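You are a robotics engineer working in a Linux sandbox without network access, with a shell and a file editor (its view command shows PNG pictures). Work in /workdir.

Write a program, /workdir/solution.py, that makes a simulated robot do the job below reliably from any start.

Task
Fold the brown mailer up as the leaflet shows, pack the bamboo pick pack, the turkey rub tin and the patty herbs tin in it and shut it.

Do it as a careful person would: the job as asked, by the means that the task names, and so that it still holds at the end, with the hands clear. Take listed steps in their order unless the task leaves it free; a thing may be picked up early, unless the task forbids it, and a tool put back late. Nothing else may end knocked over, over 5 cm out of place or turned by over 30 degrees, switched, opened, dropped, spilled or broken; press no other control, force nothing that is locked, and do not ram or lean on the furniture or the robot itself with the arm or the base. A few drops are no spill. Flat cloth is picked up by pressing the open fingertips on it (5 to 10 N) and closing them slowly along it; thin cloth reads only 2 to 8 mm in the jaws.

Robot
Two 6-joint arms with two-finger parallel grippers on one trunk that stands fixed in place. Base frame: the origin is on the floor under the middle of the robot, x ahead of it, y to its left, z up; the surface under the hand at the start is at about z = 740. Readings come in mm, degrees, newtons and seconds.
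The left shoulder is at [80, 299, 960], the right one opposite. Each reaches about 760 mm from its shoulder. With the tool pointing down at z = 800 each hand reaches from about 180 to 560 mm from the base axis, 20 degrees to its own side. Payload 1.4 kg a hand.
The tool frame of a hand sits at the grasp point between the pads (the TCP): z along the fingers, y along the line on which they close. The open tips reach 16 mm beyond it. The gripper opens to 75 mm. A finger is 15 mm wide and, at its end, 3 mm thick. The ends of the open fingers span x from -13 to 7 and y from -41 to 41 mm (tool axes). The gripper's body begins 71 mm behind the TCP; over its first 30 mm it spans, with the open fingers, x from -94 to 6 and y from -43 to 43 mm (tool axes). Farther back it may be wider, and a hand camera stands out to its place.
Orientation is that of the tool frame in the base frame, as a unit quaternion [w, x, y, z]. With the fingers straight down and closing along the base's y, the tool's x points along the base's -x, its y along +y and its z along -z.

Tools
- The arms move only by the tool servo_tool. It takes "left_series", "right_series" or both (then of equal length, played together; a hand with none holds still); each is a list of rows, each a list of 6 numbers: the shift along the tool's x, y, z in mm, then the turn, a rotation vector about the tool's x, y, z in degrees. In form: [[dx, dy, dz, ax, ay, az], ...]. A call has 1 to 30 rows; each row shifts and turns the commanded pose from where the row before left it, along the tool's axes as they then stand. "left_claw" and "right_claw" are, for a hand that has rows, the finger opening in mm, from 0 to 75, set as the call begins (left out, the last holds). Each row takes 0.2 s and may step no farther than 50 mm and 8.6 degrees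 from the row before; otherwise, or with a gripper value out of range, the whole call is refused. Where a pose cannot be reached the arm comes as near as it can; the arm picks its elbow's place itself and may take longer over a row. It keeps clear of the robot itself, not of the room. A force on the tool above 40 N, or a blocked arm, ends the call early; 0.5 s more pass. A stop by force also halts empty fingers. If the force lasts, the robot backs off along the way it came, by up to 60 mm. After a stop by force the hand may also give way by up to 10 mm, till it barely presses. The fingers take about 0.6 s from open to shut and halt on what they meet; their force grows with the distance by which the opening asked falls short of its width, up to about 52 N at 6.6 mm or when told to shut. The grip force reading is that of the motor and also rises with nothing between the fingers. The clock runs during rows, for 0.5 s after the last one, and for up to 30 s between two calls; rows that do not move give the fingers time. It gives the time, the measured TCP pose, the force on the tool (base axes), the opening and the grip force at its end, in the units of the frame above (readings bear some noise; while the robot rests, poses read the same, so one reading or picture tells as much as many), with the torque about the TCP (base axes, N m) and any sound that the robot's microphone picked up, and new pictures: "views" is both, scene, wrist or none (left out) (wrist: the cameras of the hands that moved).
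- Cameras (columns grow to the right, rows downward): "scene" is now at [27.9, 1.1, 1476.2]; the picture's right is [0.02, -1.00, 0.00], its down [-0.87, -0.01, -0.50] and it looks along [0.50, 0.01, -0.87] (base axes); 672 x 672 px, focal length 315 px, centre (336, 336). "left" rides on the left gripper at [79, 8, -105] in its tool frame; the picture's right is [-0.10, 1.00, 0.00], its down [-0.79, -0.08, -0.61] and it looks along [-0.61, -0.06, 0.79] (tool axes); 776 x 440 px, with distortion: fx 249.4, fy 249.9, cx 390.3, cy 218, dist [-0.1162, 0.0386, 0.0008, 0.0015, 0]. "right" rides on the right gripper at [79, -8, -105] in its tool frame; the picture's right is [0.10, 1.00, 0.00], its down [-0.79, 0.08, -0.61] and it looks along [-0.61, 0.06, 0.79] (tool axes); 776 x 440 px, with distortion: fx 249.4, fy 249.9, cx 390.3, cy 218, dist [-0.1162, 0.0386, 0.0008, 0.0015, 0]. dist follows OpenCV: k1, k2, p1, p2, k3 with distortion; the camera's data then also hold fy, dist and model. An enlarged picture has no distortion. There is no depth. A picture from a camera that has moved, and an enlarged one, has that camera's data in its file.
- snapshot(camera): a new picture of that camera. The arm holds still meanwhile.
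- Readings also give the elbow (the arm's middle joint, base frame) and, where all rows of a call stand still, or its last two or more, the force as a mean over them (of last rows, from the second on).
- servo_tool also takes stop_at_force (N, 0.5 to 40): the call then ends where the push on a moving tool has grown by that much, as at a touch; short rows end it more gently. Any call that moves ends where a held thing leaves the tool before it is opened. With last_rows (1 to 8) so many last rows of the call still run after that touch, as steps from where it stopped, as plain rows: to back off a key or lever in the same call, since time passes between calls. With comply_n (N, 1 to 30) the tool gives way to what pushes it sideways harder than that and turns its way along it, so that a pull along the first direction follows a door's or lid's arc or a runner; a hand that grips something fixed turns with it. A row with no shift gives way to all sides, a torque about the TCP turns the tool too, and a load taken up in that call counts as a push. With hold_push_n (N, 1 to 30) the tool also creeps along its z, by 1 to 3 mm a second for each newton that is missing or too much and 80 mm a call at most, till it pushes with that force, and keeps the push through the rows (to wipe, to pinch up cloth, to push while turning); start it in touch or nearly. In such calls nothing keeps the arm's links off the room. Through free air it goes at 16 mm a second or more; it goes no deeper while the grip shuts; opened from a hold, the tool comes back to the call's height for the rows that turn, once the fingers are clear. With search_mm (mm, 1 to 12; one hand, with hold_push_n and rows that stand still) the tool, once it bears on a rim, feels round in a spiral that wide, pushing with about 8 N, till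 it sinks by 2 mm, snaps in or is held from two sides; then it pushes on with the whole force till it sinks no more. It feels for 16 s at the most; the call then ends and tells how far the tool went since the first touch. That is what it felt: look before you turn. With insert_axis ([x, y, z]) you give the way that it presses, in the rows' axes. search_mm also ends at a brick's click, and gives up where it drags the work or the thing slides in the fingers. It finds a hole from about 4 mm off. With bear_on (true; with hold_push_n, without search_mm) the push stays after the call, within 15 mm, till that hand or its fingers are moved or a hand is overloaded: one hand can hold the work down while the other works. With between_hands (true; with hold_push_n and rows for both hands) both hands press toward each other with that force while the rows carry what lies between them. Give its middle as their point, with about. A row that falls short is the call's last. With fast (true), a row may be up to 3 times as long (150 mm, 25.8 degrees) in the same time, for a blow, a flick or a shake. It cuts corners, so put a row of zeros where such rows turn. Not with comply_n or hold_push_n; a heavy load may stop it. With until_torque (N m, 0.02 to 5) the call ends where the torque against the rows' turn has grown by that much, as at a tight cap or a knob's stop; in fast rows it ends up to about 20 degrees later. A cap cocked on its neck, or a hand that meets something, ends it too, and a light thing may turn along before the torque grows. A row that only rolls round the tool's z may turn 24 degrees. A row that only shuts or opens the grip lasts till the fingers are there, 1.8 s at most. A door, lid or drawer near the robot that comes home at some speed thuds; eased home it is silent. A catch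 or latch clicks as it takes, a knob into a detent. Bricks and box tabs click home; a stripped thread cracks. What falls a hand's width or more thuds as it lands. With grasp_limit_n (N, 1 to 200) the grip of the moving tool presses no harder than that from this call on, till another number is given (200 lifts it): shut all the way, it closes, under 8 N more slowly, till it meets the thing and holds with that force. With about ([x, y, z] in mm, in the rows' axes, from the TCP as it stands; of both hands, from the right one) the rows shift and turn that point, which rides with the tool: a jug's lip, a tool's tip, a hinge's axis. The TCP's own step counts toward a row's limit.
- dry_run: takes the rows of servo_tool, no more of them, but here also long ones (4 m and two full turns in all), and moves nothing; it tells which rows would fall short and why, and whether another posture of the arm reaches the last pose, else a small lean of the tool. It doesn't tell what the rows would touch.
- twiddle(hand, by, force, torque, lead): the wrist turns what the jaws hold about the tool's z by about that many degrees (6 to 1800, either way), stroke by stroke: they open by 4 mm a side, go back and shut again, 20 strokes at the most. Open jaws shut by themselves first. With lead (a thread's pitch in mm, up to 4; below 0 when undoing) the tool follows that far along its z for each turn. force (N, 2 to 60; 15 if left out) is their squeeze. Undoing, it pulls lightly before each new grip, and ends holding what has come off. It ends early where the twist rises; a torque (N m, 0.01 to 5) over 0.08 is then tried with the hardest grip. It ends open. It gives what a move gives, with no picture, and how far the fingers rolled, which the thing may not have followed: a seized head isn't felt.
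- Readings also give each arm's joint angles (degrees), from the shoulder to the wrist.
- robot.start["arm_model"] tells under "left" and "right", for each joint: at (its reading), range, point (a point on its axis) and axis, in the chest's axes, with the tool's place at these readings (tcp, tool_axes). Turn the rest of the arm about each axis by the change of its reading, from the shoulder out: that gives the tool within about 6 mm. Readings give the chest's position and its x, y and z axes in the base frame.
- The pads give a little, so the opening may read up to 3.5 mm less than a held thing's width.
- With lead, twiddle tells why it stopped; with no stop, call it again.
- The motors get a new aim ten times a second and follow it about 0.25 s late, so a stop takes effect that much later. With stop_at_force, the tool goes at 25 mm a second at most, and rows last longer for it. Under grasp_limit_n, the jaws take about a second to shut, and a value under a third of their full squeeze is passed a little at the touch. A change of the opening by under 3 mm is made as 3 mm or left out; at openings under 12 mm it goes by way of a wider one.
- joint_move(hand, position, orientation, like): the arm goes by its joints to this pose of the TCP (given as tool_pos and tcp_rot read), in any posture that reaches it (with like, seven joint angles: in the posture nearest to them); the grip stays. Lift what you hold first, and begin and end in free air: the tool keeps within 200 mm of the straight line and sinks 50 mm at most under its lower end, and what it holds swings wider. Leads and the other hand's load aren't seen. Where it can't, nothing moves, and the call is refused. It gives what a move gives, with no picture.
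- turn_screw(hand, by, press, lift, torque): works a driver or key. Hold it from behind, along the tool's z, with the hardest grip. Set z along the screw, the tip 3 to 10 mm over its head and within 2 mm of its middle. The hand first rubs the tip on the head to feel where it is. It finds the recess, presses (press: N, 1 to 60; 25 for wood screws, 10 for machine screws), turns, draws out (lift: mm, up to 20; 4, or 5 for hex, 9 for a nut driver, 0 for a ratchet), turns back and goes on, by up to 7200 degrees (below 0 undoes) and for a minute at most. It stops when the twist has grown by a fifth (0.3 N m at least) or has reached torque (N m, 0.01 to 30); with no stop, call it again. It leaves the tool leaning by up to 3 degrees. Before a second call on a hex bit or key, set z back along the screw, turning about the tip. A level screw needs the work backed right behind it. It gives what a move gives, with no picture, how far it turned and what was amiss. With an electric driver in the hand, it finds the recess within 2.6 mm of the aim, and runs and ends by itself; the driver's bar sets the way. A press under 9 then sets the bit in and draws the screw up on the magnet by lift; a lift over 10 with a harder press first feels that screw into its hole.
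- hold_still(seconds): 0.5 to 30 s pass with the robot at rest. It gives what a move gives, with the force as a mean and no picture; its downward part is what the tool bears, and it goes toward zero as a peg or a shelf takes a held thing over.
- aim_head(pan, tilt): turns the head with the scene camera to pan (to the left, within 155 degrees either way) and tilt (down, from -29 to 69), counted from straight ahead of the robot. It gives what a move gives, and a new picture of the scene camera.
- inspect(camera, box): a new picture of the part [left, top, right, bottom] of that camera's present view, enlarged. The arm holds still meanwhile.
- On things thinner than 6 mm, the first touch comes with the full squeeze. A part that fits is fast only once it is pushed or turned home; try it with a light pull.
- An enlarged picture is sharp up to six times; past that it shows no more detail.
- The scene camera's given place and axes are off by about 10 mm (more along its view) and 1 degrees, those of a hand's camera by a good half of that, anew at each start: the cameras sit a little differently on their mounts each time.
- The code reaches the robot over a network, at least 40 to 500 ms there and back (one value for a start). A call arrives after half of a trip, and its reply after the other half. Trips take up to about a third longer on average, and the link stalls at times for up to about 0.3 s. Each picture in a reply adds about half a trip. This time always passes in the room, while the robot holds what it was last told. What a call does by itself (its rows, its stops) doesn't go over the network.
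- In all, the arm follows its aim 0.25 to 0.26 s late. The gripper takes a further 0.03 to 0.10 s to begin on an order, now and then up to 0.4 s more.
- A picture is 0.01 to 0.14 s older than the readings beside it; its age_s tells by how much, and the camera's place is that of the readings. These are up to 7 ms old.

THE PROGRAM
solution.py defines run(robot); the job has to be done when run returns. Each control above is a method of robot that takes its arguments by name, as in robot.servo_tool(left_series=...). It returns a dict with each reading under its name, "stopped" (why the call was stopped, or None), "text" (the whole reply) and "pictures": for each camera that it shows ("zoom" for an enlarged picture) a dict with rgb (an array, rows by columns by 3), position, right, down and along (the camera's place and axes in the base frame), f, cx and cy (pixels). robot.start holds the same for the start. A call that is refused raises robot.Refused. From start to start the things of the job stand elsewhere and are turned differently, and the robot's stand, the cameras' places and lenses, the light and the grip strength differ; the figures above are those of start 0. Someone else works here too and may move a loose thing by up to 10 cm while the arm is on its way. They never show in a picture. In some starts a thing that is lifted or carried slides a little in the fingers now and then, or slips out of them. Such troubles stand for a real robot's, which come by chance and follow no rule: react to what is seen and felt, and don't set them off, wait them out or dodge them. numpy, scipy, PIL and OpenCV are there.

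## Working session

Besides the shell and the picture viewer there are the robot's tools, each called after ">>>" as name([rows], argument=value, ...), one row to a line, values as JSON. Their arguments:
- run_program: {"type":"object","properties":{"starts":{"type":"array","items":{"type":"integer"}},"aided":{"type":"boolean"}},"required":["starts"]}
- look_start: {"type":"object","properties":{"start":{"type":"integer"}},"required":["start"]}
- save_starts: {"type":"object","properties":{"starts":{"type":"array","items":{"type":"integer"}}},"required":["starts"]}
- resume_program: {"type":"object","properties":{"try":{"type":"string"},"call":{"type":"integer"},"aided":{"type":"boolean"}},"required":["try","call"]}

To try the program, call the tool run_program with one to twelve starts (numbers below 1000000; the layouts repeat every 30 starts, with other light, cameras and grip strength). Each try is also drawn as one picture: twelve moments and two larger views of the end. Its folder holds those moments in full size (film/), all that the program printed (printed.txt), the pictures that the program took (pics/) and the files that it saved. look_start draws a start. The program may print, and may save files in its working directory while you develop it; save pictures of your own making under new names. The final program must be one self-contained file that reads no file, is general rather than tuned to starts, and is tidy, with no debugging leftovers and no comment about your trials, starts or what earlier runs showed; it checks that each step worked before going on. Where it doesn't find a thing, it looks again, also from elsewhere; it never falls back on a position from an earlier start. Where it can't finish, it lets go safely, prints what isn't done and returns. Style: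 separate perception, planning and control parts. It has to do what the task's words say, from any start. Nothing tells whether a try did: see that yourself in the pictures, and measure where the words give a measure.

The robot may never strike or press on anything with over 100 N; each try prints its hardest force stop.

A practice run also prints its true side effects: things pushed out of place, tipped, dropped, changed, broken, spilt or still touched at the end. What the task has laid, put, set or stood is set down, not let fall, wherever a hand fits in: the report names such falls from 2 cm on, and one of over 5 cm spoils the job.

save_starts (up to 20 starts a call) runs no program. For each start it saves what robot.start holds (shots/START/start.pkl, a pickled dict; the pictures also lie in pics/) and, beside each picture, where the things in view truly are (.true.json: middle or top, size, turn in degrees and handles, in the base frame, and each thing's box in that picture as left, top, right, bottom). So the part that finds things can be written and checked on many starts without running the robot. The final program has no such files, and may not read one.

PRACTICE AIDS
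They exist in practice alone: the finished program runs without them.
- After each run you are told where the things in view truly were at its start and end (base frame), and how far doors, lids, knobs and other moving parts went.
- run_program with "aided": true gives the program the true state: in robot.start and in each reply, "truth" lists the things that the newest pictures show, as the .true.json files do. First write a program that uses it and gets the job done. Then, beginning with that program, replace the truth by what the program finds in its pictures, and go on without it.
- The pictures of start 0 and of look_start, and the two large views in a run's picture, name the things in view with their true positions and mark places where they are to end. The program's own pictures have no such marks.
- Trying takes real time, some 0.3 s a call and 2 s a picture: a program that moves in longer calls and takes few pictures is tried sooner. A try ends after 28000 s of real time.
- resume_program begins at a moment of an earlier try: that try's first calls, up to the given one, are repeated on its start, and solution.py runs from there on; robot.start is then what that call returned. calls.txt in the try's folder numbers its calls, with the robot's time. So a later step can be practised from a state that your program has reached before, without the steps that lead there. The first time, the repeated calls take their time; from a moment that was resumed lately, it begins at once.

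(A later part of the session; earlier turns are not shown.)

```bash
cd /workdir && cat src/00_head.py src/10_geometry.py src/20_mailer.py src/21_items.py src/22_arm.py
```

```text
"""Folds a roll-end mailer from its flat blank, packs three things into it and shuts it.

Lengths are in mm, angles in degrees, forces in N.  Poses are 4 x 4 matrices.
"""
from functools import cached_property, partial

import cv2
import numpy as np
from scipy.ndimage import map_coordinates
from scipy.spatial.transform import Rotation

TABLE_Z = 740.0
HANDS = ("left", "right")


class Trouble(Exception):
    """A step did not work and can't be repaired where it was noticed."""


# ======================================================================================
# Geometry
# ======================================================================================

def unit(v):
    v = np.asarray(v, float)
    return v / np.linalg.norm(v)


def cos(degrees):
    return np.cos(np.radians(degrees))


def sin(degrees):
    return np.sin(np.radians(degrees))


def wrap(degrees):
    return (degrees + 180.0) % 360.0 - 180.0


def turn(vector):
    """Rotation matrix of a rotation vector in degrees."""
    return cv2.Rodrigues(np.radians(np.asarray(vector, float)))[0]


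def turn_vector(matrix):
    return np.degrees(Rotation.from_matrix(matrix[:3, :3]).as_rotvec())


def rot_x(angle):
    return turn([angle, 0, 0])


def rot_y(angle):
    return turn([0, angle, 0])


def rot_z(angle):
    return turn([0, 0, angle])


def pose(position=(0, 0, 0), rotation=np.eye(3)):
    matrix = np.eye(4)
    matrix[:3, :3] = rotation
    matrix[:3, 3] = position
    return matrix


def twist(six):
    return pose(six[:3], turn(six[3:]))


def about(point, rotation):
    """The pose that turns things about a point."""
    return pose(point - rotation @ point, rotation)


def inverse(matrix):
    return pose(-matrix[:3, :3].T @ matrix[:3, 3], matrix[:3, :3].T)


def carry(matrix, points):
    return np.asarray(points, float) @ matrix[:3, :3].T + matrix[:3, 3]


def shifted(matrix, shift):
    return pose(matrix[:3, 3] + shift, matrix[:3, :3])


def difference(a, b):
    """Shift and turn (base axes) that lead from pose b to pose a."""
    return np.r_[a[:3, 3] - b[:3, 3], turn_vector(a[:3, :3] @ b[:3, :3].T)]


def displaced(matrix, step):
    """The pose after a shift and a turn (base axes) about its own origin."""
    return pose(matrix[:3, 3] + step[:3], turn(step[3:]) @ matrix[:3, :3])


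def blend(a, b, share):
    return displaced(a, difference(b, a) * share)


def yaw_of(matrix):
    return np.degrees(np.arctan2(matrix[1, 0], matrix[0, 0]))


def on_table(x, y, yaw, height=0.0):
    return pose([x, y, TABLE_Z + height], rot_z(yaw))


def levelled(matrix, height=0.0):
    """The pose laid flat on the table."""
    return on_table(*matrix[:2, 3], yaw_of(matrix), height)


def apart(a, b, lever=100.0):
    """How far two poses are apart, with their turn counted on a lever."""
    step = difference(a, b)
    return np.linalg.norm(step[:3]) + lever * np.radians(np.linalg.norm(step[3:]))


def minimise(misses, values, rounds, outliers=None, nudge=1e-3):
    """Gauss-Newton on a vector of misses; the first `outliers` of them count less once they pass 1."""
    values = np.array(values, float)
    for _ in range(rounds):
        miss = misses(values)
        slopes = np.stack([(misses(values + nudge * axis) - miss) / nudge for axis in np.eye(len(values))], 1)
        weight = np.ones(len(miss))
        if outliers:
            weight[:outliers] = 1 / (1 + miss[:outliers] ** 2)
        weighted = slopes.T * weight
        values -= np.linalg.solve(weighted @ slopes + 1e-9 * np.eye(len(values)), weighted @ miss)
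    return values


# ======================================================================================
# Models: the mailer
#
# Mailer frame: origin under the middle of its floor, x to its right, y to its lid, z up.
# Panels are named by kind, with "+" or "-" for the side of x on which they lie.
# ======================================================================================

CARD = 3.0
HALF_DEPTH = 56.4
HALF_LENGTH = 98.2
WALL = 63.0
EAR_X = 95.0
WING_X = 87.0
LID = 109.5


class Panel:
    """A flat piece of the blank.  Its outline runs anticlockwise; cut edges are the free ones."""

    def __init__(self, parent, pivot, axis, outline, joined):
        self.parent = parent
        self.pivot = np.array([*pivot, CARD / 2])
        self.axis = np.array([*axis, 0.0])
        self.outline = np.array(outline, float)
        self.joined = set(joined)

    def mirrored(self, flip_x):
        """The same panel on the other side of the y axis (flip_x) or of the x axis."""
        flip = np.array([-1, 1] if flip_x else [1, -1])
        count = len(self.outline)
        return Panel(self.parent, self.pivot[:2] * flip, -self.axis[:2] * flip, (self.outline * flip)[::-1],
                     [(count - 2 - edge) % count for edge in self.joined])


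def _both_halves(half):
    return half + [(-x, y) for x, y in half[::-1]]


def _build_panels():
    notch = [(4, -109.2), (8.5, -112.5), (11, -119.4)]
    corner = [(83, 264), (81.3, 272.6), (76.4, 280), (69, 284.8), (60.5, 286.5)]
    panels = {
        "floor": Panel(None, (0, 0), (1, 0), _both_halves([(98.2, -56.4), (98.2, 56.4)]), range(4)),
        "front": Panel("floor", (0, -56.4), (-1, 0), _both_halves(notch + [(96, -119.4), (96, -56.4)]), [3, 4, 5]),
        "back": Panel("floor", (0, 56.4), (1, 0), _both_halves([(96, 56.4), (96, 119.5)]), range(4)),
        "lid": Panel("back", (0, 119.5), (1, 0), _both_halves([(88.3, 119.5), (88.3, 229)]), range(4)),
        "tuck": Panel("lid", (0, 229), (1, 0), _both_halves([(83, 229)] + corner), [11]),
    }
    back_ear = Panel("back", (95, 0), (0, -1),
                     [(95, 59.3), (144.5, 59.3), (148.3, 63), (148.3, 101), (123, 115.3), (95, 117.4)], [5])
    front_ear = back_ear.mirrored(flip_x=False)
    front_ear.parent = "front"
    right_side = {
        "back_ear": back_ear,
        "front_ear": front_ear,
        "outer": Panel("floor", (98.2, 0), (0, -1), [(98.2, -58), (162.2, -58), (162.2, 58), (98.2, 58)], [1, 3]),
        "rim": Panel("outer+", (161.2, 0), (0, -1), [(161.2, -53.6), (168, -53.6), (168, 53.6), (161.2, 53.6)], [1, 3]),
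        "inner": Panel("rim+", (168, 0), (0, -1), [(168, -53.6), (230.2, -51.3), (230.2, 51.3), (168, 53.6)], [3]),
        "wing": Panel("lid", (87, 0), (0, -1),
                      [(87, 122), (97, 123.3), (110, 129.8), (122, 140.5), (133, 154.2), (141.8, 168), (141.8, 203.8),
                       (87, 223.3)], [7]),
    }
    for name, panel in right_side.items():
        panels[name + "+"] = panel
        panels[name + "-"] = panel.mirrored(flip_x=True)
        panels[name + "-"].parent = panel.parent.replace("+", "-")
    return panels


PANELS = _build_panels()
SIDES = {1: "+", -1: "-"}


class Mailer:
    """Where the mailer is and how far each crease is folded."""

    def __init__(self, place, angles=None):
        self.place = place
        self.angles = {name: 0.0 for name in PANELS if name != "floor"}
        self.angles.update(angles or {})

    def folded(self, angles):
        return Mailer(self.place, {**self.angles, **angles})

    def moved(self, place):
        return Mailer(place, self.angles)

    def frame(self, name):
        """The pose that takes a panel's points from the flat blank to the base frame."""
        panel = PANELS[name]
        if panel.parent is None:
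            return self.place
        return self.frame(panel.parent) @ about(panel.pivot, turn(panel.axis * self.angles[name]))

    def point(self, name, *flat):
        return carry(self.frame(name), flat)

    def direction(self, name, *flat):
        return self.frame(name)[:3, :3] @ np.array(flat, float)

    def tilt(self):
        return np.degrees(np.arcsin(-self.place[2, 1]))

    def rocked(self, tilt):
        """The mailer rocked back over its back crease, so that its front is in the air."""
        return self.moved(self.place @ about(PANELS["back"].pivot, rot_x(-tilt)))

    def heeled(self, side, tilt):
        """The mailer heeled over to a side, whose outer wall stays flat on the table."""
        outer = "outer" + SIDES[side]
        return self.moved(self.place @ about(PANELS[outer].pivot, rot_y(side * tilt))).folded({outer: tilt})


# ======================================================================================
# Models: the things to pack
# ======================================================================================

class Item:
    """A thing to pack.  Its frame is under its middle, x along its length.  Its berth is in the mailer's frame."""

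    def __init__(self, name, colour, length, width, height, berth):
        self.name, self.colour, self.width, self.height, self.berth = name, np.array(colour), width, height, berth
        self.round = length == width
        if self.round:
            outline = [(width / 2 * cos(angle), width / 2 * sin(angle)) for angle in range(0, 360, 15)]
        else:
            outline = [(x * length / 2, y * width / 2) for x in (-1, 0, 1) for y in (-1, 1)]
        self.corners = np.array([(x, y, z) for x, y in outline for z in (0, height)], float)
        self.radius = np.linalg.norm(outline, axis=1).max()


ITEMS = (Item("bamboo pick pack", (0.29, -1.42), 100, 40, 18, (0, 34)),
         Item("turkey rub tin", (1.04, -0.44), 53, 53, 20, (36, -15)),
         Item("patty herbs tin", (-0.48, -0.70), 53, 53, 20, (-36, -15)))


# ======================================================================================
# Models: the arms
# ======================================================================================

JOINTS = [0, 1, 3, 4, 5, 6]
TIP = np.array([0.0, 0.0, 16.0])
WIDE_OPEN = 75.0
POINTING_DOWN = np.diag([-1.0, 1.0, -1.0])
JOINT_STIFFNESS = np.array([80.0, 80.0, 80.0, 10.0, 10.0, 10.0])
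READY_JOINTS = np.array([20.0, 25.0, 105.0, 30.0, 90.0, 0.0])
FRICTION_LEAD = np.array([0.12, 0.26, 0.17, 0.11, 0.15, 0.14])


def read_pose(reply, hand):
    w, x, y, z = reply[hand + "_tcp_rot"]
    return pose(reply[hand + "_tool_pos"], Rotation.from_quat([x, y, z, w]).as_matrix())


def read_joints(reply, hand):
    return np.array(reply[hand + "_joint angles"], float)[JOINTS]


class ArmModel:
    """Kinematics of one arm: as its motors read it, and as it truly stands.

    The true pose adds joint offsets, sag under the arm's weight and a shift of its foot.
    These, with the seat of the hand camera, are the `errors` that the calibration finds.
    """

    SPREAD = np.r_[[2, 2.5, 2.5, 5, 3, 3], [0.15, 0.25, 1.0, 1.0], [3, 3, 3, 0.5, 0.5, 0.5], [5, 5, 5, 0.6, 0.6, 0.6]]

    def __init__(self, description, chest, camera_seat):
        self.zero = np.array(description["at"], float)[JOINTS]
        self.limits = np.array(description["range"], float)[JOINTS]
        self.points = np.array(description["point"], float)[JOINTS] + chest
        self.axes = np.array([unit(description["axis"][joint]) for joint in JOINTS])
        self.tool = pose(np.array(description["tcp"]) + chest,
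                         Rotation.from_matrix(np.array(description["tool_axes"]).T).as_matrix())
        self.camera_seat = camera_seat
        self.errors = np.zeros(len(self.SPREAD))

    def chain(self, joints):
        """Tool pose, and a point and the axis of each joint, at these readings."""
        rotation, shift = np.eye(3), np.zeros(3)
        points, axes = np.empty((6, 3)), np.empty((6, 3))
        for i in range(6):
            points[i], axes[i] = rotation @ self.points[i] + shift, rotation @ self.axes[i]
            rotation = rotation @ turn(self.axes[i] * (joints[i] - self.zero[i]))
            shift = points[i] - rotation @ self.points[i]
        return pose(shift, rotation) @ self.tool, points, axes

    def as_read(self, joints):
        return self.chain(joints)[0]

    def jacobian(self, joints, point=(0, 0, 0)):
        tool, points, axes = self.chain(joints)
        return np.vstack([np.cross(axes, carry(tool, point) - points).T, axes.T])

    def weight_torques(self, joints):
        """Torques (N m) of the arm's own weight on joints 2 to 5."""
        tool, points, axes = self.chain(joints)
        centres = np.array([(points[1] + points[2]) / 2, (points[2] + points[3]) / 2, points[4], points[5],
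                            carry(tool, [-35, 0, -95])])
        weights = np.array([1.3, 1.0, 0.45, 0.4, 0.7]) * 9.81e-3
        arms = [weights[i - 1:] @ (centres[i - 1:] - points[i]) for i in range(1, 5)]
        return np.array([axis[1] * arm[0] - axis[0] * arm[1] for axis, arm in zip(axes[1:5], arms)])

    def truly(self, joints, errors=None, torques=None):
        errors = self.errors if errors is None else errors
        bent = joints + errors[:6]
        bent[1:5] += errors[6:10] * (self.weight_torques(joints) if torques is None else torques)
        foot = pose(errors[10:13]) @ about(self.points[0], turn(errors[13:16]))
        return foot @ self.as_read(bent)

    def seat(self, errors=None):
        """Pose of the hand camera in the tool frame."""
        return self.camera_seat @ twist((self.errors if errors is None else errors)[16:22])

    def solve(self, goal, joints, forward=None):
        """Joint readings near `joints` that bring the tool to the goal, or None."""
        forward = forward or self.truly
        joints = np.array(joints, float)
        scale = np.array([1, 1, 1, 200, 200, 200.0])
        for _ in range(40):
            miss = difference(goal, forward(joints))
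            miss = np.r_[miss[:3], np.radians(miss[3:])] * scale
            if np.linalg.norm(miss) < 0.05:
                return joints
            jacobian = self.jacobian(joints) * scale[:, None]
            step = np.degrees(np.linalg.solve(jacobian.T @ jacobian + 25 * np.eye(6), jacobian.T @ miss))
            joints += step * min(1.0, 20 / np.abs(step).max())
        return None

    def margin(self, joints):
        """How far the joint nearest to its limit is from it."""
        return min((joints - self.limits[:, 0]).min(), (self.limits[:, 1] - joints).min())

    def ease(self, tool):
        """The joints' margin at a tool pose; below 0 if the pose is out of reach or the camera meets the trunk."""
        joints = self.solve(tool, READY_JOINTS)
        camera = carry(tool, [90, 0, -115])
        return -1.0 if joints is None or (camera[0] < 180 and camera[2] < 950) else self.margin(joints)

    def bearing(self, place):
        """Heading and distance of a place from the shoulder."""
        offset = place[:2] - self.points[0][:2]
        return np.degrees(np.arctan2(offset[1], offset[0])), np.linalg.norm(offset)

    def yield_to(self, joints, force, point, torque=(0, 0, 0)):
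        """How far the soft joints' aim must lead them for a point of the tool to push with this force."""
        return np.degrees(self.jacobian(joints, point).T @ np.r_[force, torque] / 1000 / JOINT_STIFFNESS)
```

```bash
cd /workdir && cat src/30_camera.py src/32_blank.py src/34_table.py
```

```text
# ======================================================================================
# Perception: pictures
# ======================================================================================

def camera_pose(picture):
    axes = np.array([picture["right"], picture["down"], picture["along"]], float).T
    return pose(picture["position"], Rotation.from_matrix(axes).as_matrix())


class View:
    """A picture with its lens and the best known pose of its camera."""

    def __init__(self, picture, name, joints=None):
        self.name, self.joints = name, joints
        self.camera = self.stated = camera_pose(picture)
        self.focal = np.array([picture["f"], picture.get("fy", picture["f"])])
        self.centre = np.array([picture["cx"], picture["cy"]]) - 0.5
        self.distortion = np.array(picture["dist"], float) if picture.get("dist") is not None else None
        self.raw = np.asarray(picture["rgb"])
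        self.rgb = cv2.GaussianBlur(self.raw.astype(np.float32), (0, 0), 0.8)
        self.size = np.array(self.raw.shape[1::-1])

    def pixels(self, points, camera=None):
        """Pixels of base-frame points; NaN for those beside or behind the camera."""
        local = carry(inverse(self.camera if camera is None else camera), points)
        flat = local[..., :2] / np.where(local[..., 2:] > 5, local[..., 2:], np.nan)
        if self.distortion is not None:
            k1, k2, p1, p2, _ = self.distortion
            x, y = flat[..., 0], flat[..., 1]
            r = x * x + y * y
            gain = 1 + k1 * r + k2 * r * r
            flat = np.stack([x * gain + 2 * p1 * x * y + p2 * (r + 2 * x * x),
                             y * gain + p1 * (r + 2 * y * y) + 2 * p2 * x * y], -1)
        return flat * self.focal + self.centre

    def rays(self, pixels):
        flat = (np.asarray(pixels, float).reshape(-1, 2) - self.centre) / self.focal
        if self.distortion is not None:
            criteria = (cv2.TERM_CRITERIA_COUNT, 20, 0)
            flat = cv2.undistortPointsIter(flat[:, None], np.eye(3), self.distortion, None, None, criteria)[:, 0]
        return np.c_[flat, np.ones(len(flat))] @ self.camera[:3, :3].T

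    def on_level(self, pixels, height):
        rays = self.rays(pixels)
        return self.camera[:3, 3] + rays * ((height - self.camera[2, 3]) / rays[:, 2:])

    def colours(self, pixels):
        """Colours at these pixels; NaN outside the picture."""
        where = np.nan_to_num(pixels, nan=-9.0, posinf=-9.0, neginf=-9.0)
        return np.stack([map_coordinates(self.rgb[..., channel], [where[..., 1], where[..., 0]], order=1, cval=np.nan)
                         for channel in range(3)], -1)

    def from_above(self, xs, ys, height):
        """The picture redrawn on a level plane: rows along xs, columns along ys."""
        grid = np.stack([*np.meshgrid(xs, ys, indexing="ij"), np.full((len(xs), len(ys)), height)], -1)
        return self.colours(self.pixels(grid))

    @cached_property
    def table_hue(self):
        """The hue that the blue table has in this picture."""
        rgb = self.from_above(np.arange(250, 750, 10), np.arange(-480, 480, 10), TABLE_Z).reshape(-1, 3)
        rgb = rgb[np.isfinite(rgb[:, 0])]
        if len(rgb) < 200:
            return TABLE_HUE
        rgb = rgb[rgb.mean(1) > 0.55 * np.percentile(rgb.mean(1), 75)]
        heat = warmth(rgb)
        return np.median(hue(rgb[heat < np.percentile(heat, 5) + 0.12]), 0)

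    def hue_gap(self, rgb, wanted):
        """How far colours of this picture are from a hue, once the picture's colour cast is taken out."""
        return np.linalg.norm(hue(rgb) - self.table_hue + TABLE_HUE - wanted, axis=-1)


TABLE_HUE = np.array([-0.06, -0.01])
CARD_HUE = np.array([0.30, -0.54])


def hue(rgb):
    """Red and blue against green, as logarithms: it hardly changes with the amount of light."""
    return np.log((rgb[..., ::2] + 4) / (rgb[..., 1:2] + 4))


def warmth(rgb):
    """High on brown card, about zero on the blue table and on the robot."""
    return (rgb[..., 0] - rgb[..., 2]) / (rgb.mean(-1) + 10)


def find_fingertip(grey, guess):
    """Pixel of the dark, upward pointing fingertip near the guess, or None."""
    left, top = np.round(guess).astype(int) - 35
    patch = cv2.resize(grey[top:top + 85, left:left + 70], None, fx=4, fy=4, interpolation=cv2.INTER_CUBIC)
    dark, light = np.percentile(patch[-60:], 15), np.percentile(patch[:200], 60)
    labels = cv2.connectedComponents((patch < (dark + light) / 2).astype(np.uint8))[1]
    finger = np.bincount(labels[-1][labels[-1] > 0], minlength=1).argmax()
    if finger == 0:
        return None
    rows, columns = np.nonzero(labels == finger)
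    end = columns[rows < rows.min() + 12]
    if rows.min() == 0 or np.ptp(end) > 36:
        return None
    return np.array([left + (end.mean() + 0.5) / 4, top + rows.min() / 4]) - 0.5


def fingertip_corners(opening):
    """The points of the fingers that the hand camera sees as their tips (tool frame)."""
    return np.array([[6.0, side * (opening / 2 + 1.0), 15.3] for side in (-1, 1)])


# ======================================================================================
# Perception: the flat blank, and the calibration on it
# ======================================================================================

def outline_samples(names, spacing=4.0):
    """Points along the cut edges of panels on the flat blank: their panels, places and outward normals."""
    owners, points, normals = [], [], []
    for name in names:
        panel = PANELS[name]
        for edge, (a, b) in enumerate(zip(panel.outline, np.roll(panel.outline, -1, 0))):
            length = np.linalg.norm(b - a)
            if edge in panel.joined or length < 7:
                continue
            count = int(length // spacing)
            for share in (np.arange(count) + 0.5) / count:
                owners.append(name)
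                points.append([*(a + share * (b - a)), CARD])
                normals.append([(b - a)[1] / length, (a - b)[0] / length, 0.0])
    return np.array(owners), np.array(points), np.array(normals)


def _blank_border():
    _, points, normals = outline_samples(PANELS)
    beyond = (points + 6 * normals)[:, :2]
    free = [all(cv2.pointPolygonTest(panel.outline.astype(np.float32), tuple(point), False) < 0
                for panel in PANELS.values()) for point in beyond]
    at_tab = (np.abs(points[:, 0]) > 229) & (np.abs(np.abs(points[:, 1]) - 30) < 13)
    return points[free & ~at_tab], normals[free & ~at_tab]


BORDER, BORDER_NORMALS = _blank_border()


def find_blank(view):
    """Rough place of the flat blank, by matching its shape to the brown part of the table."""
    cell = 5.0
    xs, ys = np.arange(-50, 1000, cell), np.arange(-650, 650, cell)
    rgb = view.from_above(xs, ys, TABLE_Z + CARD)
    with np.errstate(invalid="ignore"):
        heat, green = warmth(rgb), (rgb[..., 1] - rgb[..., 2]) / (rgb[..., 0] - rgb[..., 2] + 1e-3)
        brown = (heat > 0.55) & (green > 0.25) & (green < 0.75)
        evidence = brown - 1.0 * ((heat < 0.35) & (rgb.mean(-1) > 0.6 * np.median(rgb[brown].mean(-1))))
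    half = 62
    best = (-np.inf, None)
    for yaw in range(0, 360, 4):
        shape = np.zeros((2 * half + 1,) * 2, np.uint8)
        for panel in PANELS.values():
            corners = panel.outline @ rot_z(yaw)[:2, :2].T / cell + half
            cv2.fillPoly(shape, [np.round(corners[:, ::-1]).astype(np.int32)], 1)
        template = 2.0 * shape - cv2.dilate(shape, np.ones((9, 9), np.uint8))
        score = cv2.matchTemplate(evidence.astype(np.float32), template.astype(np.float32), cv2.TM_CCORR)
        i, j = np.unravel_index(score.argmax(), score.shape)
        if score[i, j] / shape.sum() > best[0]:
            best = (score[i, j] / shape.sum(), on_table(xs[i + half], ys[j + half], yaw))
    return best[1] if best[0] > 0.45 else None


def image_normals(view, points, alongs, outwards):
    """Pixels of edge points, and the unit normals of their edges in the picture, pointing outward."""
    pixels = view.pixels(points)
    tangents = view.pixels(points + alongs) - pixels
    normals = tangents[:, ::-1] * [1, -1] / (np.linalg.norm(tangents, axis=1)[:, None] + 1e-9)
    return pixels, normals * np.sign(((view.pixels(points + outwards) - pixels) * normals).sum(1))[:, None]


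def peak_offsets(strength, weight, offsets):
    """For each row, the offset of its best weighted peak (between samples) and that peak's score."""
    score = strength * weight
    index = score[:, 1:-1].argmax(1) + 1
    rows = np.arange(len(index))
    before, peak, after = strength[rows, index - 1], strength[rows, index], strength[rows, index + 1]
    fraction = np.clip(0.5 * (before - after) / np.minimum(before - 2 * peak + after, -1e-6), -1, 1)
    return offsets[index] + fraction * (offsets[1] - offsets[0]), score[rows, index]


def fit_blank(view, place, reach=40):
    """Fits the flat blank's border to a picture.  Gives its pose in the camera's frame, or None."""
    alongs = np.cross([0, 0, 1], BORDER_NORMALS)
    for span in [span for span in (40, 30, 20, 12, 8, 5, 3, 3) if span <= reach]:
        pixels, normals = image_normals(view, carry(place, BORDER), alongs @ place[:3, :3].T,
                                        BORDER_NORMALS @ place[:3, :3].T)
        offsets = np.arange(-span - 5, span + 5.01, 0.5)
        rgb = view.colours(pixels[:, None] + offsets[None, :, None] * normals[:, None])
        red, heat, light = rgb[..., 0] - rgb[..., 2], warmth(rgb), rgb.mean(-1)
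        with np.errstate(invalid="ignore"):
            card_to_table = (heat[:, 5:-15] > 0.5) & (heat[:, 20:] < 0.3) & (light[:, 20:] > 0.45 * light[:, 5:-15])
        found, score = peak_offsets(np.nan_to_num(red[:, 9:-11] - red[:, 11:-9]),
                                    card_to_table * np.exp(-0.5 * (offsets[10:-10] / span) ** 2), offsets[10:-10])
        seen = score > 3
        if seen.sum() < 40:
            return None
        targets, normals, points = (pixels + found[:, None] * normals)[seen], normals[seen], carry(place, BORDER[seen])
        middle = points.mean(0)

        def misses(step):
            moved = carry(pose(step[:3]) @ about(middle, turn(step[3:])), points)
            along_normal = np.nan_to_num(((view.pixels(moved) - targets) * normals).sum(1))
            return np.r_[along_normal / max(span / 5, 0.5), step * [0.02, 0.02, 0.02, 0.1, 0.1, 0.1]]

        step = minimise(misses, np.zeros(6), 4, outliers=len(points))
        place = pose(step[:3]) @ about(middle, turn(step[3:])) @ place
    close = np.abs(misses(step)[:-6]) < 2
    if close.sum() < 70 or close.mean() < 0.7 or np.linalg.eigvalsh(np.cov(points[close].T))[1] < 45 ** 2:
        return None
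    return inverse(view.camera) @ place


class Calibration:
    """Finds the errors of both arms and of all cameras from sightings of the blank and of the fingertips."""

    SCENE_SPREAD = np.array([12, 10, 18, 1, 1, 1.0])

    def __init__(self, arms):
        self.arms = arms
        self.scene_errors = np.zeros(6)
        self.places, self.scene_sightings, self.sightings, self.fingertips = [], [], [], []

    def camera(self, view):
        """The true pose of a picture's camera, as far as it is known."""
        if view.name == "scene":
            return displaced(view.stated, self.scene_errors)
        return self.arms[view.name].truly(view.joints) @ self.arms[view.name].seat()

    def add_round(self, place, scene_view, hand_views):
        """Takes pictures of the blank as it lay about there.  Gives how many sightings the worse hand has had."""
        self.places.append(np.array([*place[:2, 3], yaw_of(place)]))
        self.scene_sightings.append((scene_view.stated, fit_blank(scene_view, place)))
        for view in hand_views:
            self._add_fingertips(view)
        for _ in range(2):
            hand_views = [view for view in hand_views if not self._add_sighting(view)]
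            self._solve()
        return min(sum(sighting[0] == hand for sighting in self.sightings) for hand in HANDS)

    def _add_sighting(self, view):
        view.camera = self.camera(view)
        blank_in_camera = fit_blank(view, on_table(*self.places[-1]))
        if blank_in_camera is None:
            return False
        torques = self.arms[view.name].weight_torques(view.joints)
        self.sightings.append((view.name, view.joints, torques, len(self.places) - 1, blank_in_camera))
        return True

    def _add_fingertips(self, view):
        corners = fingertip_corners(WIDE_OPEN)
        grey = view.rgb.mean(-1)
        found = [find_fingertip(grey, guess) for guess in view.pixels(corners, self.arms[view.name].camera_seat)]
        if all(pixel is not None for pixel in found):
            self.fingertips.append((view, corners, np.array(found)))

    def _split(self, values):
        left, right, scene, places = np.split(values, np.cumsum([len(ArmModel.SPREAD)] * 2 + [6]))
        return {"left": left, "right": right}, scene, list(places.reshape(-1, 3))

    def _misses(self, values):
        errors, scene, places = self._split(values)
        places = [on_table(*place) for place in places]
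        seats = {hand: self.arms[hand].seat(errors[hand]) for hand in HANDS}
        misses = []
        for hand, joints, torques, index, blank_in_camera in self.sightings:
            seen = places[index] @ inverse(seats[hand] @ blank_in_camera)
            misses.append(difference(seen, self.arms[hand].truly(joints, errors[hand], torques)) * [1, 1, 1, 4, 4, 4])
        for view, corners, found in self.fingertips:
            misses.append((view.pixels(corners, seats[view.name]) - found).ravel())
        for (stated, blank_in_camera), place in zip(self.scene_sightings, places):
            misses.append(difference(displaced(stated, scene) @ blank_in_camera, place) * [3, 3, 1.5, 6, 6, 15])
        return np.concatenate(misses + [errors[hand] / ArmModel.SPREAD for hand in HANDS] + [scene / self.SCENE_SPREAD])

    def _solve(self):
        values = np.concatenate([self.arms[hand].errors for hand in HANDS] + [self.scene_errors] + self.places)
        values = minimise(self._misses, values, 2)
        values = minimise(lambda trial: self._misses(trial) / 2.5, values, 3,
                          outliers=6 * len(self.sightings) + 4 * len(self.fingertips))
        errors, self.scene_errors, self.places = self._split(values)
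        for hand in HANDS:
            self.arms[hand].errors = errors[hand]


# ======================================================================================
# Perception: the things to pack, and the table
# ======================================================================================

COMPASS = np.array([(cos(angle), sin(angle)) for angle in range(0, 360, 15)])


def find_item(view, item, height=0.0):
    """Where an item lies (at a height over the table), and the share of its outline that agrees.  None if unseen."""
    mask = ((view.hue_gap(view.rgb, item.colour) < 0.4) & (view.rgb.max(-1) > 22)).astype(np.uint8)
    mask = cv2.morphologyEx(cv2.morphologyEx(mask, cv2.MORPH_CLOSE, np.ones((5, 5))), cv2.MORPH_OPEN, np.ones((3, 3)))
    blobs = sorted(cv2.findContours(mask, cv2.RETR_EXTERNAL, cv2.CHAIN_APPROX_NONE)[0], key=cv2.contourArea)
    fits = [_fit_item(view, item, cv2.convexHull(blob)[:, 0].astype(float), height) for blob in blobs[-4:]]
    return max((fit for fit in fits if fit), key=lambda fit: fit[1], default=None)


def _fit_item(view, item, hull, height):
    flat = view.on_level(hull, TABLE_Z + height + 0.7 * item.height)[:, :2]
    middle, size, yaw = cv2.minAreaRect(flat.astype(np.float32))
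    if not (100 < middle[0] < 900 and abs(middle[1]) < 620 and 20 < min(size) and 35 < max(size) < 150):
        return None
    scale = np.linalg.norm(np.ptp(hull, axis=0)) / np.linalg.norm(np.ptp(flat, axis=0))
    extent = (hull @ COMPASS.T).max(0) + 0.5

    def misses(values):
        corners = view.pixels(carry(on_table(*values, height), item.corners))
        return np.r_[np.nan_to_num((corners @ COMPASS.T).max(0) - extent, nan=99) / (1.5 * scale + 0.5), 0.01 * values[2]]

    values = minimise(misses, [*middle, wrap(2 * yaw + 180 * (size[0] < size[1])) / 2], 8, outliers=len(COMPASS), nudge=0.2)
    agreement = np.mean(np.abs(misses(values)[:-1]) < 1.6)
    return (on_table(*values, height), agreement) if agreement > 0.25 else None


class Table:
    """A map of the table: its front edge, and the room up to its other edges and to what stands on it."""

    CELL = 5.0
    XS, YS = np.arange(100, 950, CELL), np.arange(-650, 650, CELL)

    def __init__(self, view, blank, items):
        rgb = np.nan_to_num(view.from_above(self.XS, self.YS, TABLE_Z))
        blue, light = view.hue_gap(rgb, TABLE_HUE) < 0.15, rgb.mean(-1)
        bare = (blue & (light > 0.45 * np.median(light[blue]))).astype(np.uint8)
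        bare = cv2.morphologyEx(bare, cv2.MORPH_OPEN, np.ones((5, 5)))
        loose = np.zeros_like(bare)
        for corners in [carry(blank, BORDER)] + [carry(place, item.corners) for item, place in items.items()]:
            seen = view.on_level(view.pixels(corners), TABLE_Z)
            cv2.fillConvexPoly(loose, cv2.convexHull(np.round(self._cells(seen).T[:, ::-1]).astype(np.int32)), 1)
        parts = cv2.connectedComponents(bare)[1]
        columns = (bare & np.isin(parts, parts[self.XS > 420]))[:, np.abs(self.YS) < 400]
        self.front = self.XS[int(np.percentile(columns.argmax(0)[columns.any(0)], 25))]
        free = cv2.morphologyEx(bare | cv2.dilate(loose, np.ones((5, 5))), cv2.MORPH_CLOSE, np.ones((7, 7)))
        free[self.XS < self.front + 30] = 1
        self._room = cv2.distanceTransform(free, cv2.DIST_L2, 5) * self.CELL

    def _cells(self, points):
        return np.array([points[..., 0] - self.XS[0], points[..., 1] - self.YS[0]]) / self.CELL

    def room(self, points):
        """Distance from the nearest thing or edge, the front edge apart."""
        return map_coordinates(self._room, self._cells(np.atleast_2d(points)), order=1, mode="nearest")
```

```bash
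cd /workdir && cat src/40_plan.py src/42_table_plan.py src/44_folds.py
```

```text
# ======================================================================================
# Planning: hand poses
# ======================================================================================

DOWN = np.array([0.0, 0.0, -1.0])


class Aim:
    """A true tool pose to go to, and the force (and torque, N mm) with which a point of the tool is to push there."""

    def __init__(self, tool, force=(0, 0, 0), point=TIP, torque=(0, 0, 0)):
        self.tool, self.force, self.point = tool, np.array(force, float), np.array(point, float)
        self.torque = np.array(torque, float)

    def place(self):
        return carry(self.tool, self.point)

    def against(self, pushing):
        """This aim for a hand that also has to bear the push of another."""
        return Aim(self.tool, self.force - pushing.force, self.point,
                   self.torque - np.cross(pushing.place() - self.place(), pushing.force))


def hand_turn(heading, lean, roll=0.0):
    """Fingers leaning from straight down toward a heading.  At roll 0 the camera trails, at 90 it is on their right."""
    return rot_z(heading) @ rot_y(-lean) @ rot_z(roll) @ POINTING_DOWN


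def tool_at(place, rotation, point=TIP):
    """The tool pose that puts a point of the tool at this place."""
    return pose(np.asarray(place, float) - rotation @ np.asarray(point, float), rotation)


def other(hand):
    return "right" if hand == "left" else "left"


def outward(hand):
    return 1 if hand == "left" else -1


def parked(hand):
    return tool_at([270, outward(hand) * 400, 950], hand_turn(0, 0))


def calibration_poses(hand, place):
    """Varied poses from which the hand camera sees much of the blank."""
    side = outward(hand)
    middle = carry(place, [0, 40, 0])
    middle[0] = np.clip(middle[0], 400, 480)
    settings = [(-30, 70, 110, 20, 10, 10), (-20, 60, 80, 45, 40, -60), (40, -20, 100, 45, 20, 50),
                (0, 100, 80, 80, 35, 85), (-60, -30, 90, 20, 25, -75), (50, 40, 120, 10, 35, 0),
                (-10, -50, 80, 60, 10, -20)]
    return [tool_at(middle + [dx, side * dy, height], hand_turn(-side * heading, lean, side * roll))
            for dx, dy, height, heading, lean, roll in settings]


def side_of(hand):
    """The side of the mailer's x on which a hand works."""
    return -outward(hand)


def attitude(mailer, hand, inward, back, spin):
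    """Fingers leaning toward the mailer's middle and toward its back.  Spin 0: camera outward, 90: to the front."""
    side = side_of(hand)
    return (rot_z(yaw_of(mailer.place)) @ rot_y(side * inward) @ rot_x(back) @ rot_z(90 + side * (90 - spin))
            @ POINTING_DOWN)


def beside(mailer, hand):
    """Where a hand waits between two jobs on its side of the mailer."""
    return tool_at(mailer.point("floor", side_of(hand) * 265, -30, 135), attitude(mailer, hand, 25, 12, 45))


def backed_off(tool, distance):
    return shifted(tool, -distance * tool[:3, 2])


def raised(tool, height):
    return shifted(tool, -height * DOWN)


def leading_corner(rotation, opening, direction):
    """The point of the fingertips that comes first in a direction (tool frame)."""
    corners = np.array([[x, side * (opening / 2 + 3), TIP[2]] for x in (-7, 6) for side in (-1, 1)])
    lead = corners @ rotation.T @ unit(direction)
    weights = np.exp(lead - lead.max())
    return weights @ corners / weights.sum()


def touch(place, rotation, direction, force=(0, 0, 0), opening=0):
    """The fingertips touching a place as they come along a direction."""
    corner = leading_corner(rotation, opening, direction)
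    return Aim(tool_at(place, rotation, corner), force, corner)


def grip(mailer, panel, spot, heading, face, force=(0, 0, 0)):
    """The fingertips on both faces of a panel, pointing along a heading of the flat blank; tool y is its z * face."""
    z, y = mailer.direction(panel, cos(heading), sin(heading), 0), mailer.direction(panel, 0, 0, face)
    return Aim(tool_at(mailer.point(panel, *spot, CARD / 2), np.c_[np.cross(y, z), y, z]), force)


def between(table, key):
    """A row of a table, interpolated at a value of its first column."""
    table = np.array(table, float)
    return [np.interp(key, table[:, 0], column) for column in table.T[1:]]


# ======================================================================================
# Planning: making room on the table, and packing
# ======================================================================================

BLANK_PIVOT = np.array([0.0, 45.0, CARD])


def hand_for(place):
    return "left" if place[1, 3] > 0 else "right"


class Slide:
    """The way of the shut fingers that press on a point of a thing while it moves about a middle."""

    def __init__(self, arm, start, move, middle):
        self.arm, self.start, self.middle = arm, start, middle
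        self.step = difference(move @ pose(middle), pose(middle))
        for self.roll in (0, 40, -40, 80, -80, 0):
            if min(arm.ease(raised(self.aim(share).tool, height)) for share in (0, 1) for height in (0, 50)) > 5:
                break

    def point(self, share):
        return carry(pose(share * self.step[:3]) @ about(self.middle, turn(share * self.step[3:])), self.start)

    def aim(self, share, press=0.0, pull=0.0):
        point = self.point(share)
        heading, distance = self.arm.bearing(point)
        onward = self.point(share + 0.01) - point
        return touch(point, hand_turn(heading, np.interp(distance, [380, 640], [14, 47]), self.roll), DOWN,
                     press * DOWN + pull * onward / (np.linalg.norm(onward) + 0.03))


def distance_to_way(points, start, end):
    way = (end - start)[:2]
    offsets = np.atleast_2d(points)[:, :2] - start[:2]
    shares = np.clip(offsets @ way / (way @ way + 1e-9), 0, 1)
    return np.linalg.norm(offsets - shares[:, None] * way, axis=1).min()


def gap_to_others(item, spot, places):
    return min((np.linalg.norm(place[:3, 3] - spot) - thing.radius - item.radius
                for thing, place in places.items() if thing is not item), default=np.inf)


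class Layout:
    """Where on the table the work is done, and where the things wait for it."""

    def __init__(self, table, arms):
        self.table, self.arms = table, arms
        self.home = np.clip(table.front + 70, 420, 435)
        flat_places = [on_table(x, 0, -90) for x in np.arange(self.home, 325, -5)]
        self.flat = next((place for place in flat_places if table.room(carry(place, BORDER)).min() > 22), flat_places[-1])

    def at(self, ahead=0.0, y=0.0, yaw=0.0):
        """A place of the mailer near its home, with its front to the robot."""
        return on_table(self.home + ahead, y, yaw - 90)

    def is_handy(self, item, places):
        """Whether an item lies where a hand can take it from above."""
        spot = places[item][:3, 3]
        distance = self.arms[hand_for(places[item])].bearing(spot)[1]
        return distance < (490 if item.round else 430) and spot[0] > 290 and gap_to_others(item, spot, places) > 15

    def is_stowed(self, item, places):
        return self.is_handy(item, places) and abs(places[item][1, 3]) > 335 + item.radius

    def stowage(self, item, places, obstacles):
        """The best spot beside the work to which an item can be slid in a straight line."""
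        start = places[item][:3, 3]
        obstacles = np.vstack([obstacles] + [carry(place, thing.corners) for thing, place in places.items() if thing is not item])
        nearest, farthest = max(self.table.front + 45 + item.radius, 325), 510 if item.round else 455
        spots = [np.array([x, np.sign(start[1]) * (y + item.radius), TABLE_Z])
                 for x in np.linspace(nearest, farthest, 2 + (nearest < 335)) for y in (362, 405)]
        return min(spots, key=lambda spot: np.linalg.norm(spot - start)
                   + 20 * max(35 - gap_to_others(item, spot, places), 0)
                   + 20 * max(item.radius + 12 - distance_to_way(obstacles, start, spot), 0)
                   + 20 * max(item.radius + 35 - self.table.room(spot)[0], 0))

    def is_laid_ready(self, place):
        return np.all(np.abs(difference(place, self.flat)[[0, 1, 5]]) < [14, 25, 5])

    def next_blank_place(self, place, places):
        """Where to slide the blank next, on its way to its place for folding."""
        goal, yaw = carry(self.flat, BLANK_PIVOT), yaw_of(place)
        to_turn = wrap(yaw_of(self.flat) - yaw)
        turned = to_turn / np.ceil(abs(to_turn) / 62 + 1e-6)
        start, border = carry(place, BLANK_PIVOT), BORDER[::4] - BLANK_PIVOT

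        def cost(option):
            pivot, step = option
            lack = 0.0
            for share in (0.2, 0.4, 0.6, 0.8, 1.0):
                points = start + share * (pivot - start) + border @ rot_z(yaw + share * step).T
                rooms = [self.table.room(points).min(), points[:, 0].min() - 125]
                rooms += [np.linalg.norm(points - spot[:3, 3], axis=1).min() - thing.radius for thing, spot in places.items()]
                lack += max(8 + 12 * share - min(rooms), 0)
            return np.linalg.norm(pivot - goal) + 4 * abs(turned - step) + 4 * lack

        pivot, step = min(((goal + [dx, dy, 0], step) for dx in range(-30, 61, 15) for dy in range(-100, 101, 25)
                           for step in (turned, turned / 2)), key=cost)
        return pose(pivot - rot_z(yaw + step) @ BLANK_PIVOT, rot_z(yaw + step))


def blank_slides(arms, start, end):
    """Both hands slide the blank, pressing on either side of its pivot."""
    halfway, pivot = rot_z(-wrap(yaw_of(end) - yaw_of(start)) / 2), carry(start, BLANK_PIVOT)
    return {hand: Slide(arms[hand], pivot + halfway @ [0, outward(hand) * 95, 0], end @ inverse(start), pivot) for hand in HANDS}


def item_slide(arm, item, place, spot):
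    top = carry(place, [0, 0, item.height])
    return Slide(arm, top, pose(spot - place[:3, 3]), top)


def item_seat(item):
    """The tool's pose in the frame of an item that it holds."""
    return tool_at([0, 0, 5], hand_turn(0, 15 if item.round else 0))


def item_pick(arm, item, places):
    """The item's frame, turned so that the hand can take it and the open fingers keep off the other items."""
    place = places[item]
    heading = arm.bearing(place[:3, 3])[0]
    yaws = [heading + by for by in (0, 25, -25, 50, -50, 75, -75)] if item.round else [yaw_of(place), yaw_of(place) + 180]
    others = [spot[:3, 3] for thing, spot in places.items() if thing is not item]

    def merit(frame):
        ease = min(arm.ease(raised(frame @ item_seat(item), height)) for height in (0, 60))
        fingers = carry(frame, [[0, -45, 0], [0, 45, 0]])
        room = min((np.linalg.norm(fingers - spot, axis=1).min() for spot in others), default=99)
        return 1000 * (ease > 3) + 10 * min(room, 65) + min(ease, 20) - 0.1 * abs(wrap(yaw_of(frame) - heading))

    return max((pose(place[:3, 3], rot_z(yaw)) for yaw in yaws), key=merit)


def item_way_in(mailer, item, hand):
    """An item's frames on its way into the mailer: beside it, over its wall, over its berth, low, and set down."""
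    side, (x, y) = side_of(hand), item.berth
    rotation = rot_z(90 if item.round else 90 + 90 * side)
    entry, rest = (y - 6, y) if item.round else (0, 0)
    outside = side * (HALF_LENGTH + item.radius + 55)
    spots = [(outside, -20, 26), (outside, -20, 80), (x, entry, 80), (x, entry, 30), (x, entry, 8), (x, rest, 7), (x, rest, 1)]
    return [mailer.place @ pose(spot, rotation) for spot in spots]


def pack_push(mailer, hand, y, height):
    """The shut fingers in front of the pick pack, to push it to the back wall."""
    return tool_at(mailer.point("floor", 0, y, height), attitude(mailer, hand, 0, np.interp(y, [-25, 16], [0, 18]), 0))


# ======================================================================================
# Planning: the folds
# ======================================================================================

class Pry:
    """Lifting a flap that lies flat, by the friction of one open finger on its cut edge."""

    OPENING = 30.0

    def __init__(self, mailer, hand, crease, panel, edge, back):
        self.mailer, self.crease, self.panel = mailer, crease, panel
        self.side = side_of(hand)
        self.edge = np.array([self.side * edge[0], edge[1], 1.0])
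        self.radius = edge[0] - abs(PANELS[crease].pivot[0])
        self.rotation = attitude(mailer, hand, 14, back, 90)
        self.corner = np.array([6.0 if back > 3 else 0.0, -self.side * self.OPENING / 2, TIP[2] + 1])

    def aim(self, angle, offset, press=0.0, lift=0.0):
        """The finger at an offset (inward, backward, up) from the edge, pressing on it and lifting it."""
        state = self.mailer.folded({self.crease: angle})
        place = state.point(self.panel, *(self.edge + np.array(offset) * [-self.side, 1, 1]))
        return Aim(tool_at(place, self.rotation, self.corner),
                   state.direction(self.panel, -self.side * press, 0, lift), self.corner)

    def offset_of(self, tool, angle=0.0):
        frame = self.mailer.folded({self.crease: angle}).frame(self.panel)
        return (carry(inverse(frame) @ tool, self.corner) - self.edge) * [-self.side, 1, 1]


BACK_WALL_ROLL = [(15, 42, 12), (30, 40, 2), (45, 35, -10), (60, 28, -20), (75, 20, -28), (90, 10, -33), (102, 3, -36)]


def wing_grip(mailer, back, wing, heading, push=0.0, weight=0.0, depth=30):
    """The left hand on the left wing, with the back wall at an angle."""
    state = mailer.folded({"back": back, "lid": np.clip(back / 4, 0, 5), "wing-": wing})
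    return grip(state, "wing-", (depth - 141.8, 182), heading, -1, state.direction("lid", 0, 0, push) + weight * DOWN)


class WingHold:
    """The left hand's grip on the left wing as it was seen, and the aims that put the mailer into other states."""

    def __init__(self, mailer, tool):
        self.seat = inverse(mailer.frame("wing-")) @ tool

    def aim(self, mailer, back, lid, wing, weight=0.0, push=0.0):
        state = mailer.folded({"back": back, "lid": lid, "wing-": wing})
        return Aim(state.frame("wing-") @ self.seat, state.direction("lid", 0, 0, push) + weight * DOWN)


def back_press(mailer, back, force=0.0, gap=0.0):
    """The right hand's shut fingers on the outside of the back wall, which already leans over the floor."""
    state = mailer.folded({"back": back})
    normal = state.direction("back", 0, 0, 1)
    return touch(state.point("back", 62, 110, -gap), attitude(mailer, "right", 14, -2, 30), normal,
                 force * unit(normal + 2 * DOWN))


def wall_grip(mailer, hand, weight=0.0):
    """A hand on its own half of the front wall, leaning out of the other hand's way.  It bears on the crease."""
    side = side_of(hand)
    tool = grip(mailer, "front", (side * 54, -93), 90 + side * 30, -side).tool
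    return Aim(tool, weight * DOWN, carry(inverse(tool), mailer.point("floor", side * 45, -HALF_DEPTH, 0)))


def heeling(mailer, hand, tilt, weight):
    """The hand on the front wall heels the mailer over and so folds the far side's crease against the table."""
    side = side_of(other(hand))
    state = mailer.heeled(side, tilt)
    tool = wall_grip(state, hand).tool
    return Aim(tool, weight * DOWN, carry(inverse(tool), state.point("outer" + SIDES[side], side * 155, 0, 0)))


class Sweep:
    """Folding a panel with the shut fingers on its outer face.

    `leanings` holds the hand's attitude for a few angles of the crease, `torques` what the crease takes (N mm).
    """

    def __init__(self, mailer, hand, crease, spot, leanings, torques, weight=0.0):
        self.mailer, self.hand, self.crease, self.weight = mailer, hand, crease, weight
        self.spot = np.array([side_of(hand) * spot[0], spot[1]])
        self.leanings, self.torques = leanings, torques
        self.start = mailer.angles[crease]
        panel = PANELS[crease]
        self.radius = np.linalg.norm(np.cross(panel.axis, [*self.spot, CARD / 2] - panel.pivot))

    def aim(self, angle, force=0.0, gap=0.0):
        state = self.mailer.folded({self.crease: angle})
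        normal = state.direction(self.crease, 0, 0, 1)
        rotation = attitude(self.mailer, self.hand, *between(self.leanings, angle))
        return touch(state.point(self.crease, *self.spot, -gap), rotation, normal,
                     force * normal + min(force, self.weight) * DOWN)

    def force(self, angle):
        """A crease that has been folded before gives easily up to the angle of that fold."""
        share = np.clip((angle - self.start) / (11 + 0.8 * max(self.start, 0)), 0, 1)
        return share * between(self.torques, angle)[0] / self.radius

    def lag(self, angle, tool):
        """By how many degrees the fingers are short of an angle."""
        aim, normal = self.aim(angle), self.mailer.folded({self.crease: angle}).direction(self.crease, 0, 0, 1)
        return np.degrees((carry(aim.tool, aim.point) - carry(tool, aim.point)) @ normal / self.radius)


def ear_sweep(mailer, hand, wall):
    if wall == "front":
        spot, leanings = (139, -79), [(-15, 15, 36, 0), (45, 33, 25, 45), (100, 40, 12, 80), (170, 28, 0, 90)]
    else:
        spot, leanings = (139, 74), [(15, 54, -8, 100), (40, 54, 0, 100), (60, 54, 16, 95), (80, 46, 24, 60),
                                     (100, 38, 22, 20), (120, 32, 16, -10), (160, 28, 22, -10)]
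    return Sweep(mailer, hand, f"{wall}_ear{SIDES[side_of(hand)]}", spot, leanings, [(0, 90)], 1.0 * (wall == "back"))


def ear_grip(mailer, hand, force=0.0):
    """The fingers on both faces of a back ear, by which the back wall is pulled upright."""
    side = side_of(hand)
    ear = "back_ear" + SIDES[side]
    tool = grip(mailer, ear, (side * 127, 92), -90 - side * 38, side).tool
    return Aim(tool, force * unit(mailer.direction("back", 0, -1, 1)))


class Roll:
    """Raising a side wall, rolling its inner wall over the ears, and pinching the two together."""

    OPENING = 75.0
    REACH = 22.0

    def __init__(self, mailer, hand):
        self.mailer, self.hand, self.side = mailer, hand, side_of(hand)
        self.outer, self.rim, self.inner = (kind + SIDES[self.side] for kind in ("outer", "rim", "inner"))
        self.far_finger = np.array([0.0, self.side * (self.OPENING / 2 + 1.5), TIP[2]])

    def state(self, raised, rolled=0.0):
        rim = min(0.7 * rolled, 90)
        return self.mailer.folded({self.outer: raised, self.rim: rim, self.inner: rolled - rim})

    def raising(self, angle, force=0.0, gap=0.0):
        """The shut fingers under the end of the inner wall."""
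        state, slope = self.state(angle), max(angle, 62.0)
        along = self.mailer.direction("floor", self.side * cos(slope), 0, sin(slope))
        normal = self.mailer.direction("floor", -self.side * sin(slope), 0, cos(slope))
        place = state.point(self.inner, self.side * 230.2, 0, 0) - self.REACH * along - gap * normal
        push = state.direction(self.inner, -self.side * np.tan(np.radians(max(slope - angle - 20, 0))), 0, 1)
        return touch(place, attitude(self.mailer, self.hand, *between([(45, 40, 10), (90, 25, 22)], angle), 90), normal,
                     force * push)

    def rolling(self, angle):
        """The far one of the open fingers on the inner wall.  It drags toward the wall's end, so that the rim folds."""
        state, lever = self.state(90, angle), between([(45, 26), (130, 42)], angle)[0]
        rotation = attitude(self.mailer, self.hand, *between([(45, 10), (90, 0)], angle), 28, 90)
        return Aim(tool_at(state.point(self.inner, self.side * (168 + lever), 0, -1), rotation, self.far_finger),
                   125 / lever * state.direction(self.inner, self.side * 0.6, 0, 1), self.far_finger)

    def straddling(self, height, force=0.0):
        """The fingers on both sides of the double wall."""
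        place = self.mailer.point("floor", self.side * 95, 0, height)
        return Aim(tool_at(place, attitude(self.mailer, self.hand, 0, 28, 90)), force * DOWN)


class LidHand:
    """A hand that lies level at a side edge of the lid, with one finger before the lid and one behind."""

    ALONG = 177.0
    SLANT = 20.0
    LEVER = 38.0

    def __init__(self, hand):
        self.side = side_of(hand)
        self.wing = "wing" + SIDES[self.side]

    def clamp(self, mailer, weight=0.0):
        """The fingers on both faces of the lid.  They bear on its hinge."""
        tool = grip(mailer, "lid", (self.side * 64, self.ALONG), 90 + (90 + self.SLANT) * self.side, self.side).tool
        return Aim(tool, weight * DOWN, carry(inverse(tool), mailer.point("lid", self.side * 45, 119.5, CARD / 2)))

    def folding(self, mailer, angle, force=0.0, gap=0.0):
        """The front one of the wide open fingers on the outside of the wing."""
        state, finger = mailer.folded({self.wing: angle}), [0, self.side * (39 + 1.5 * cos(angle)), TIP[2]]
        place = state.point(self.wing, self.side * (WING_X + self.LEVER), self.ALONG, -gap)
        return Aim(tool_at(place, self.clamp(state).tool[:3, :3], finger), state.direction(self.wing, 0, 0, force), finger)

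    def pinching(self, mailer):
        """The fingers closing on the wing and the lid; they push inward so that the wing doesn't wedge them out."""
        return Aim(self.clamp(mailer).tool, mailer.direction("lid", -self.side * 2.0, 0, 0))


def tuck_sweep(mailer):
    return Sweep(mailer, "left", "tuck", (25, 265), [(0, 35, 0, 0), (60, 35, 15, 0), (120, 30, 42, 0)], [(0, 250)])


def lid_press(mailer, force=0.0, gap=0.0):
    """The left hand's shut fingers on top of the lid, near its front edge."""
    normal = mailer.direction("lid", 0, 0, 1)
    return touch(mailer.point("lid", -10, 214, -gap), attitude(mailer, "left", 20, 8, 20), normal, force * normal)
```

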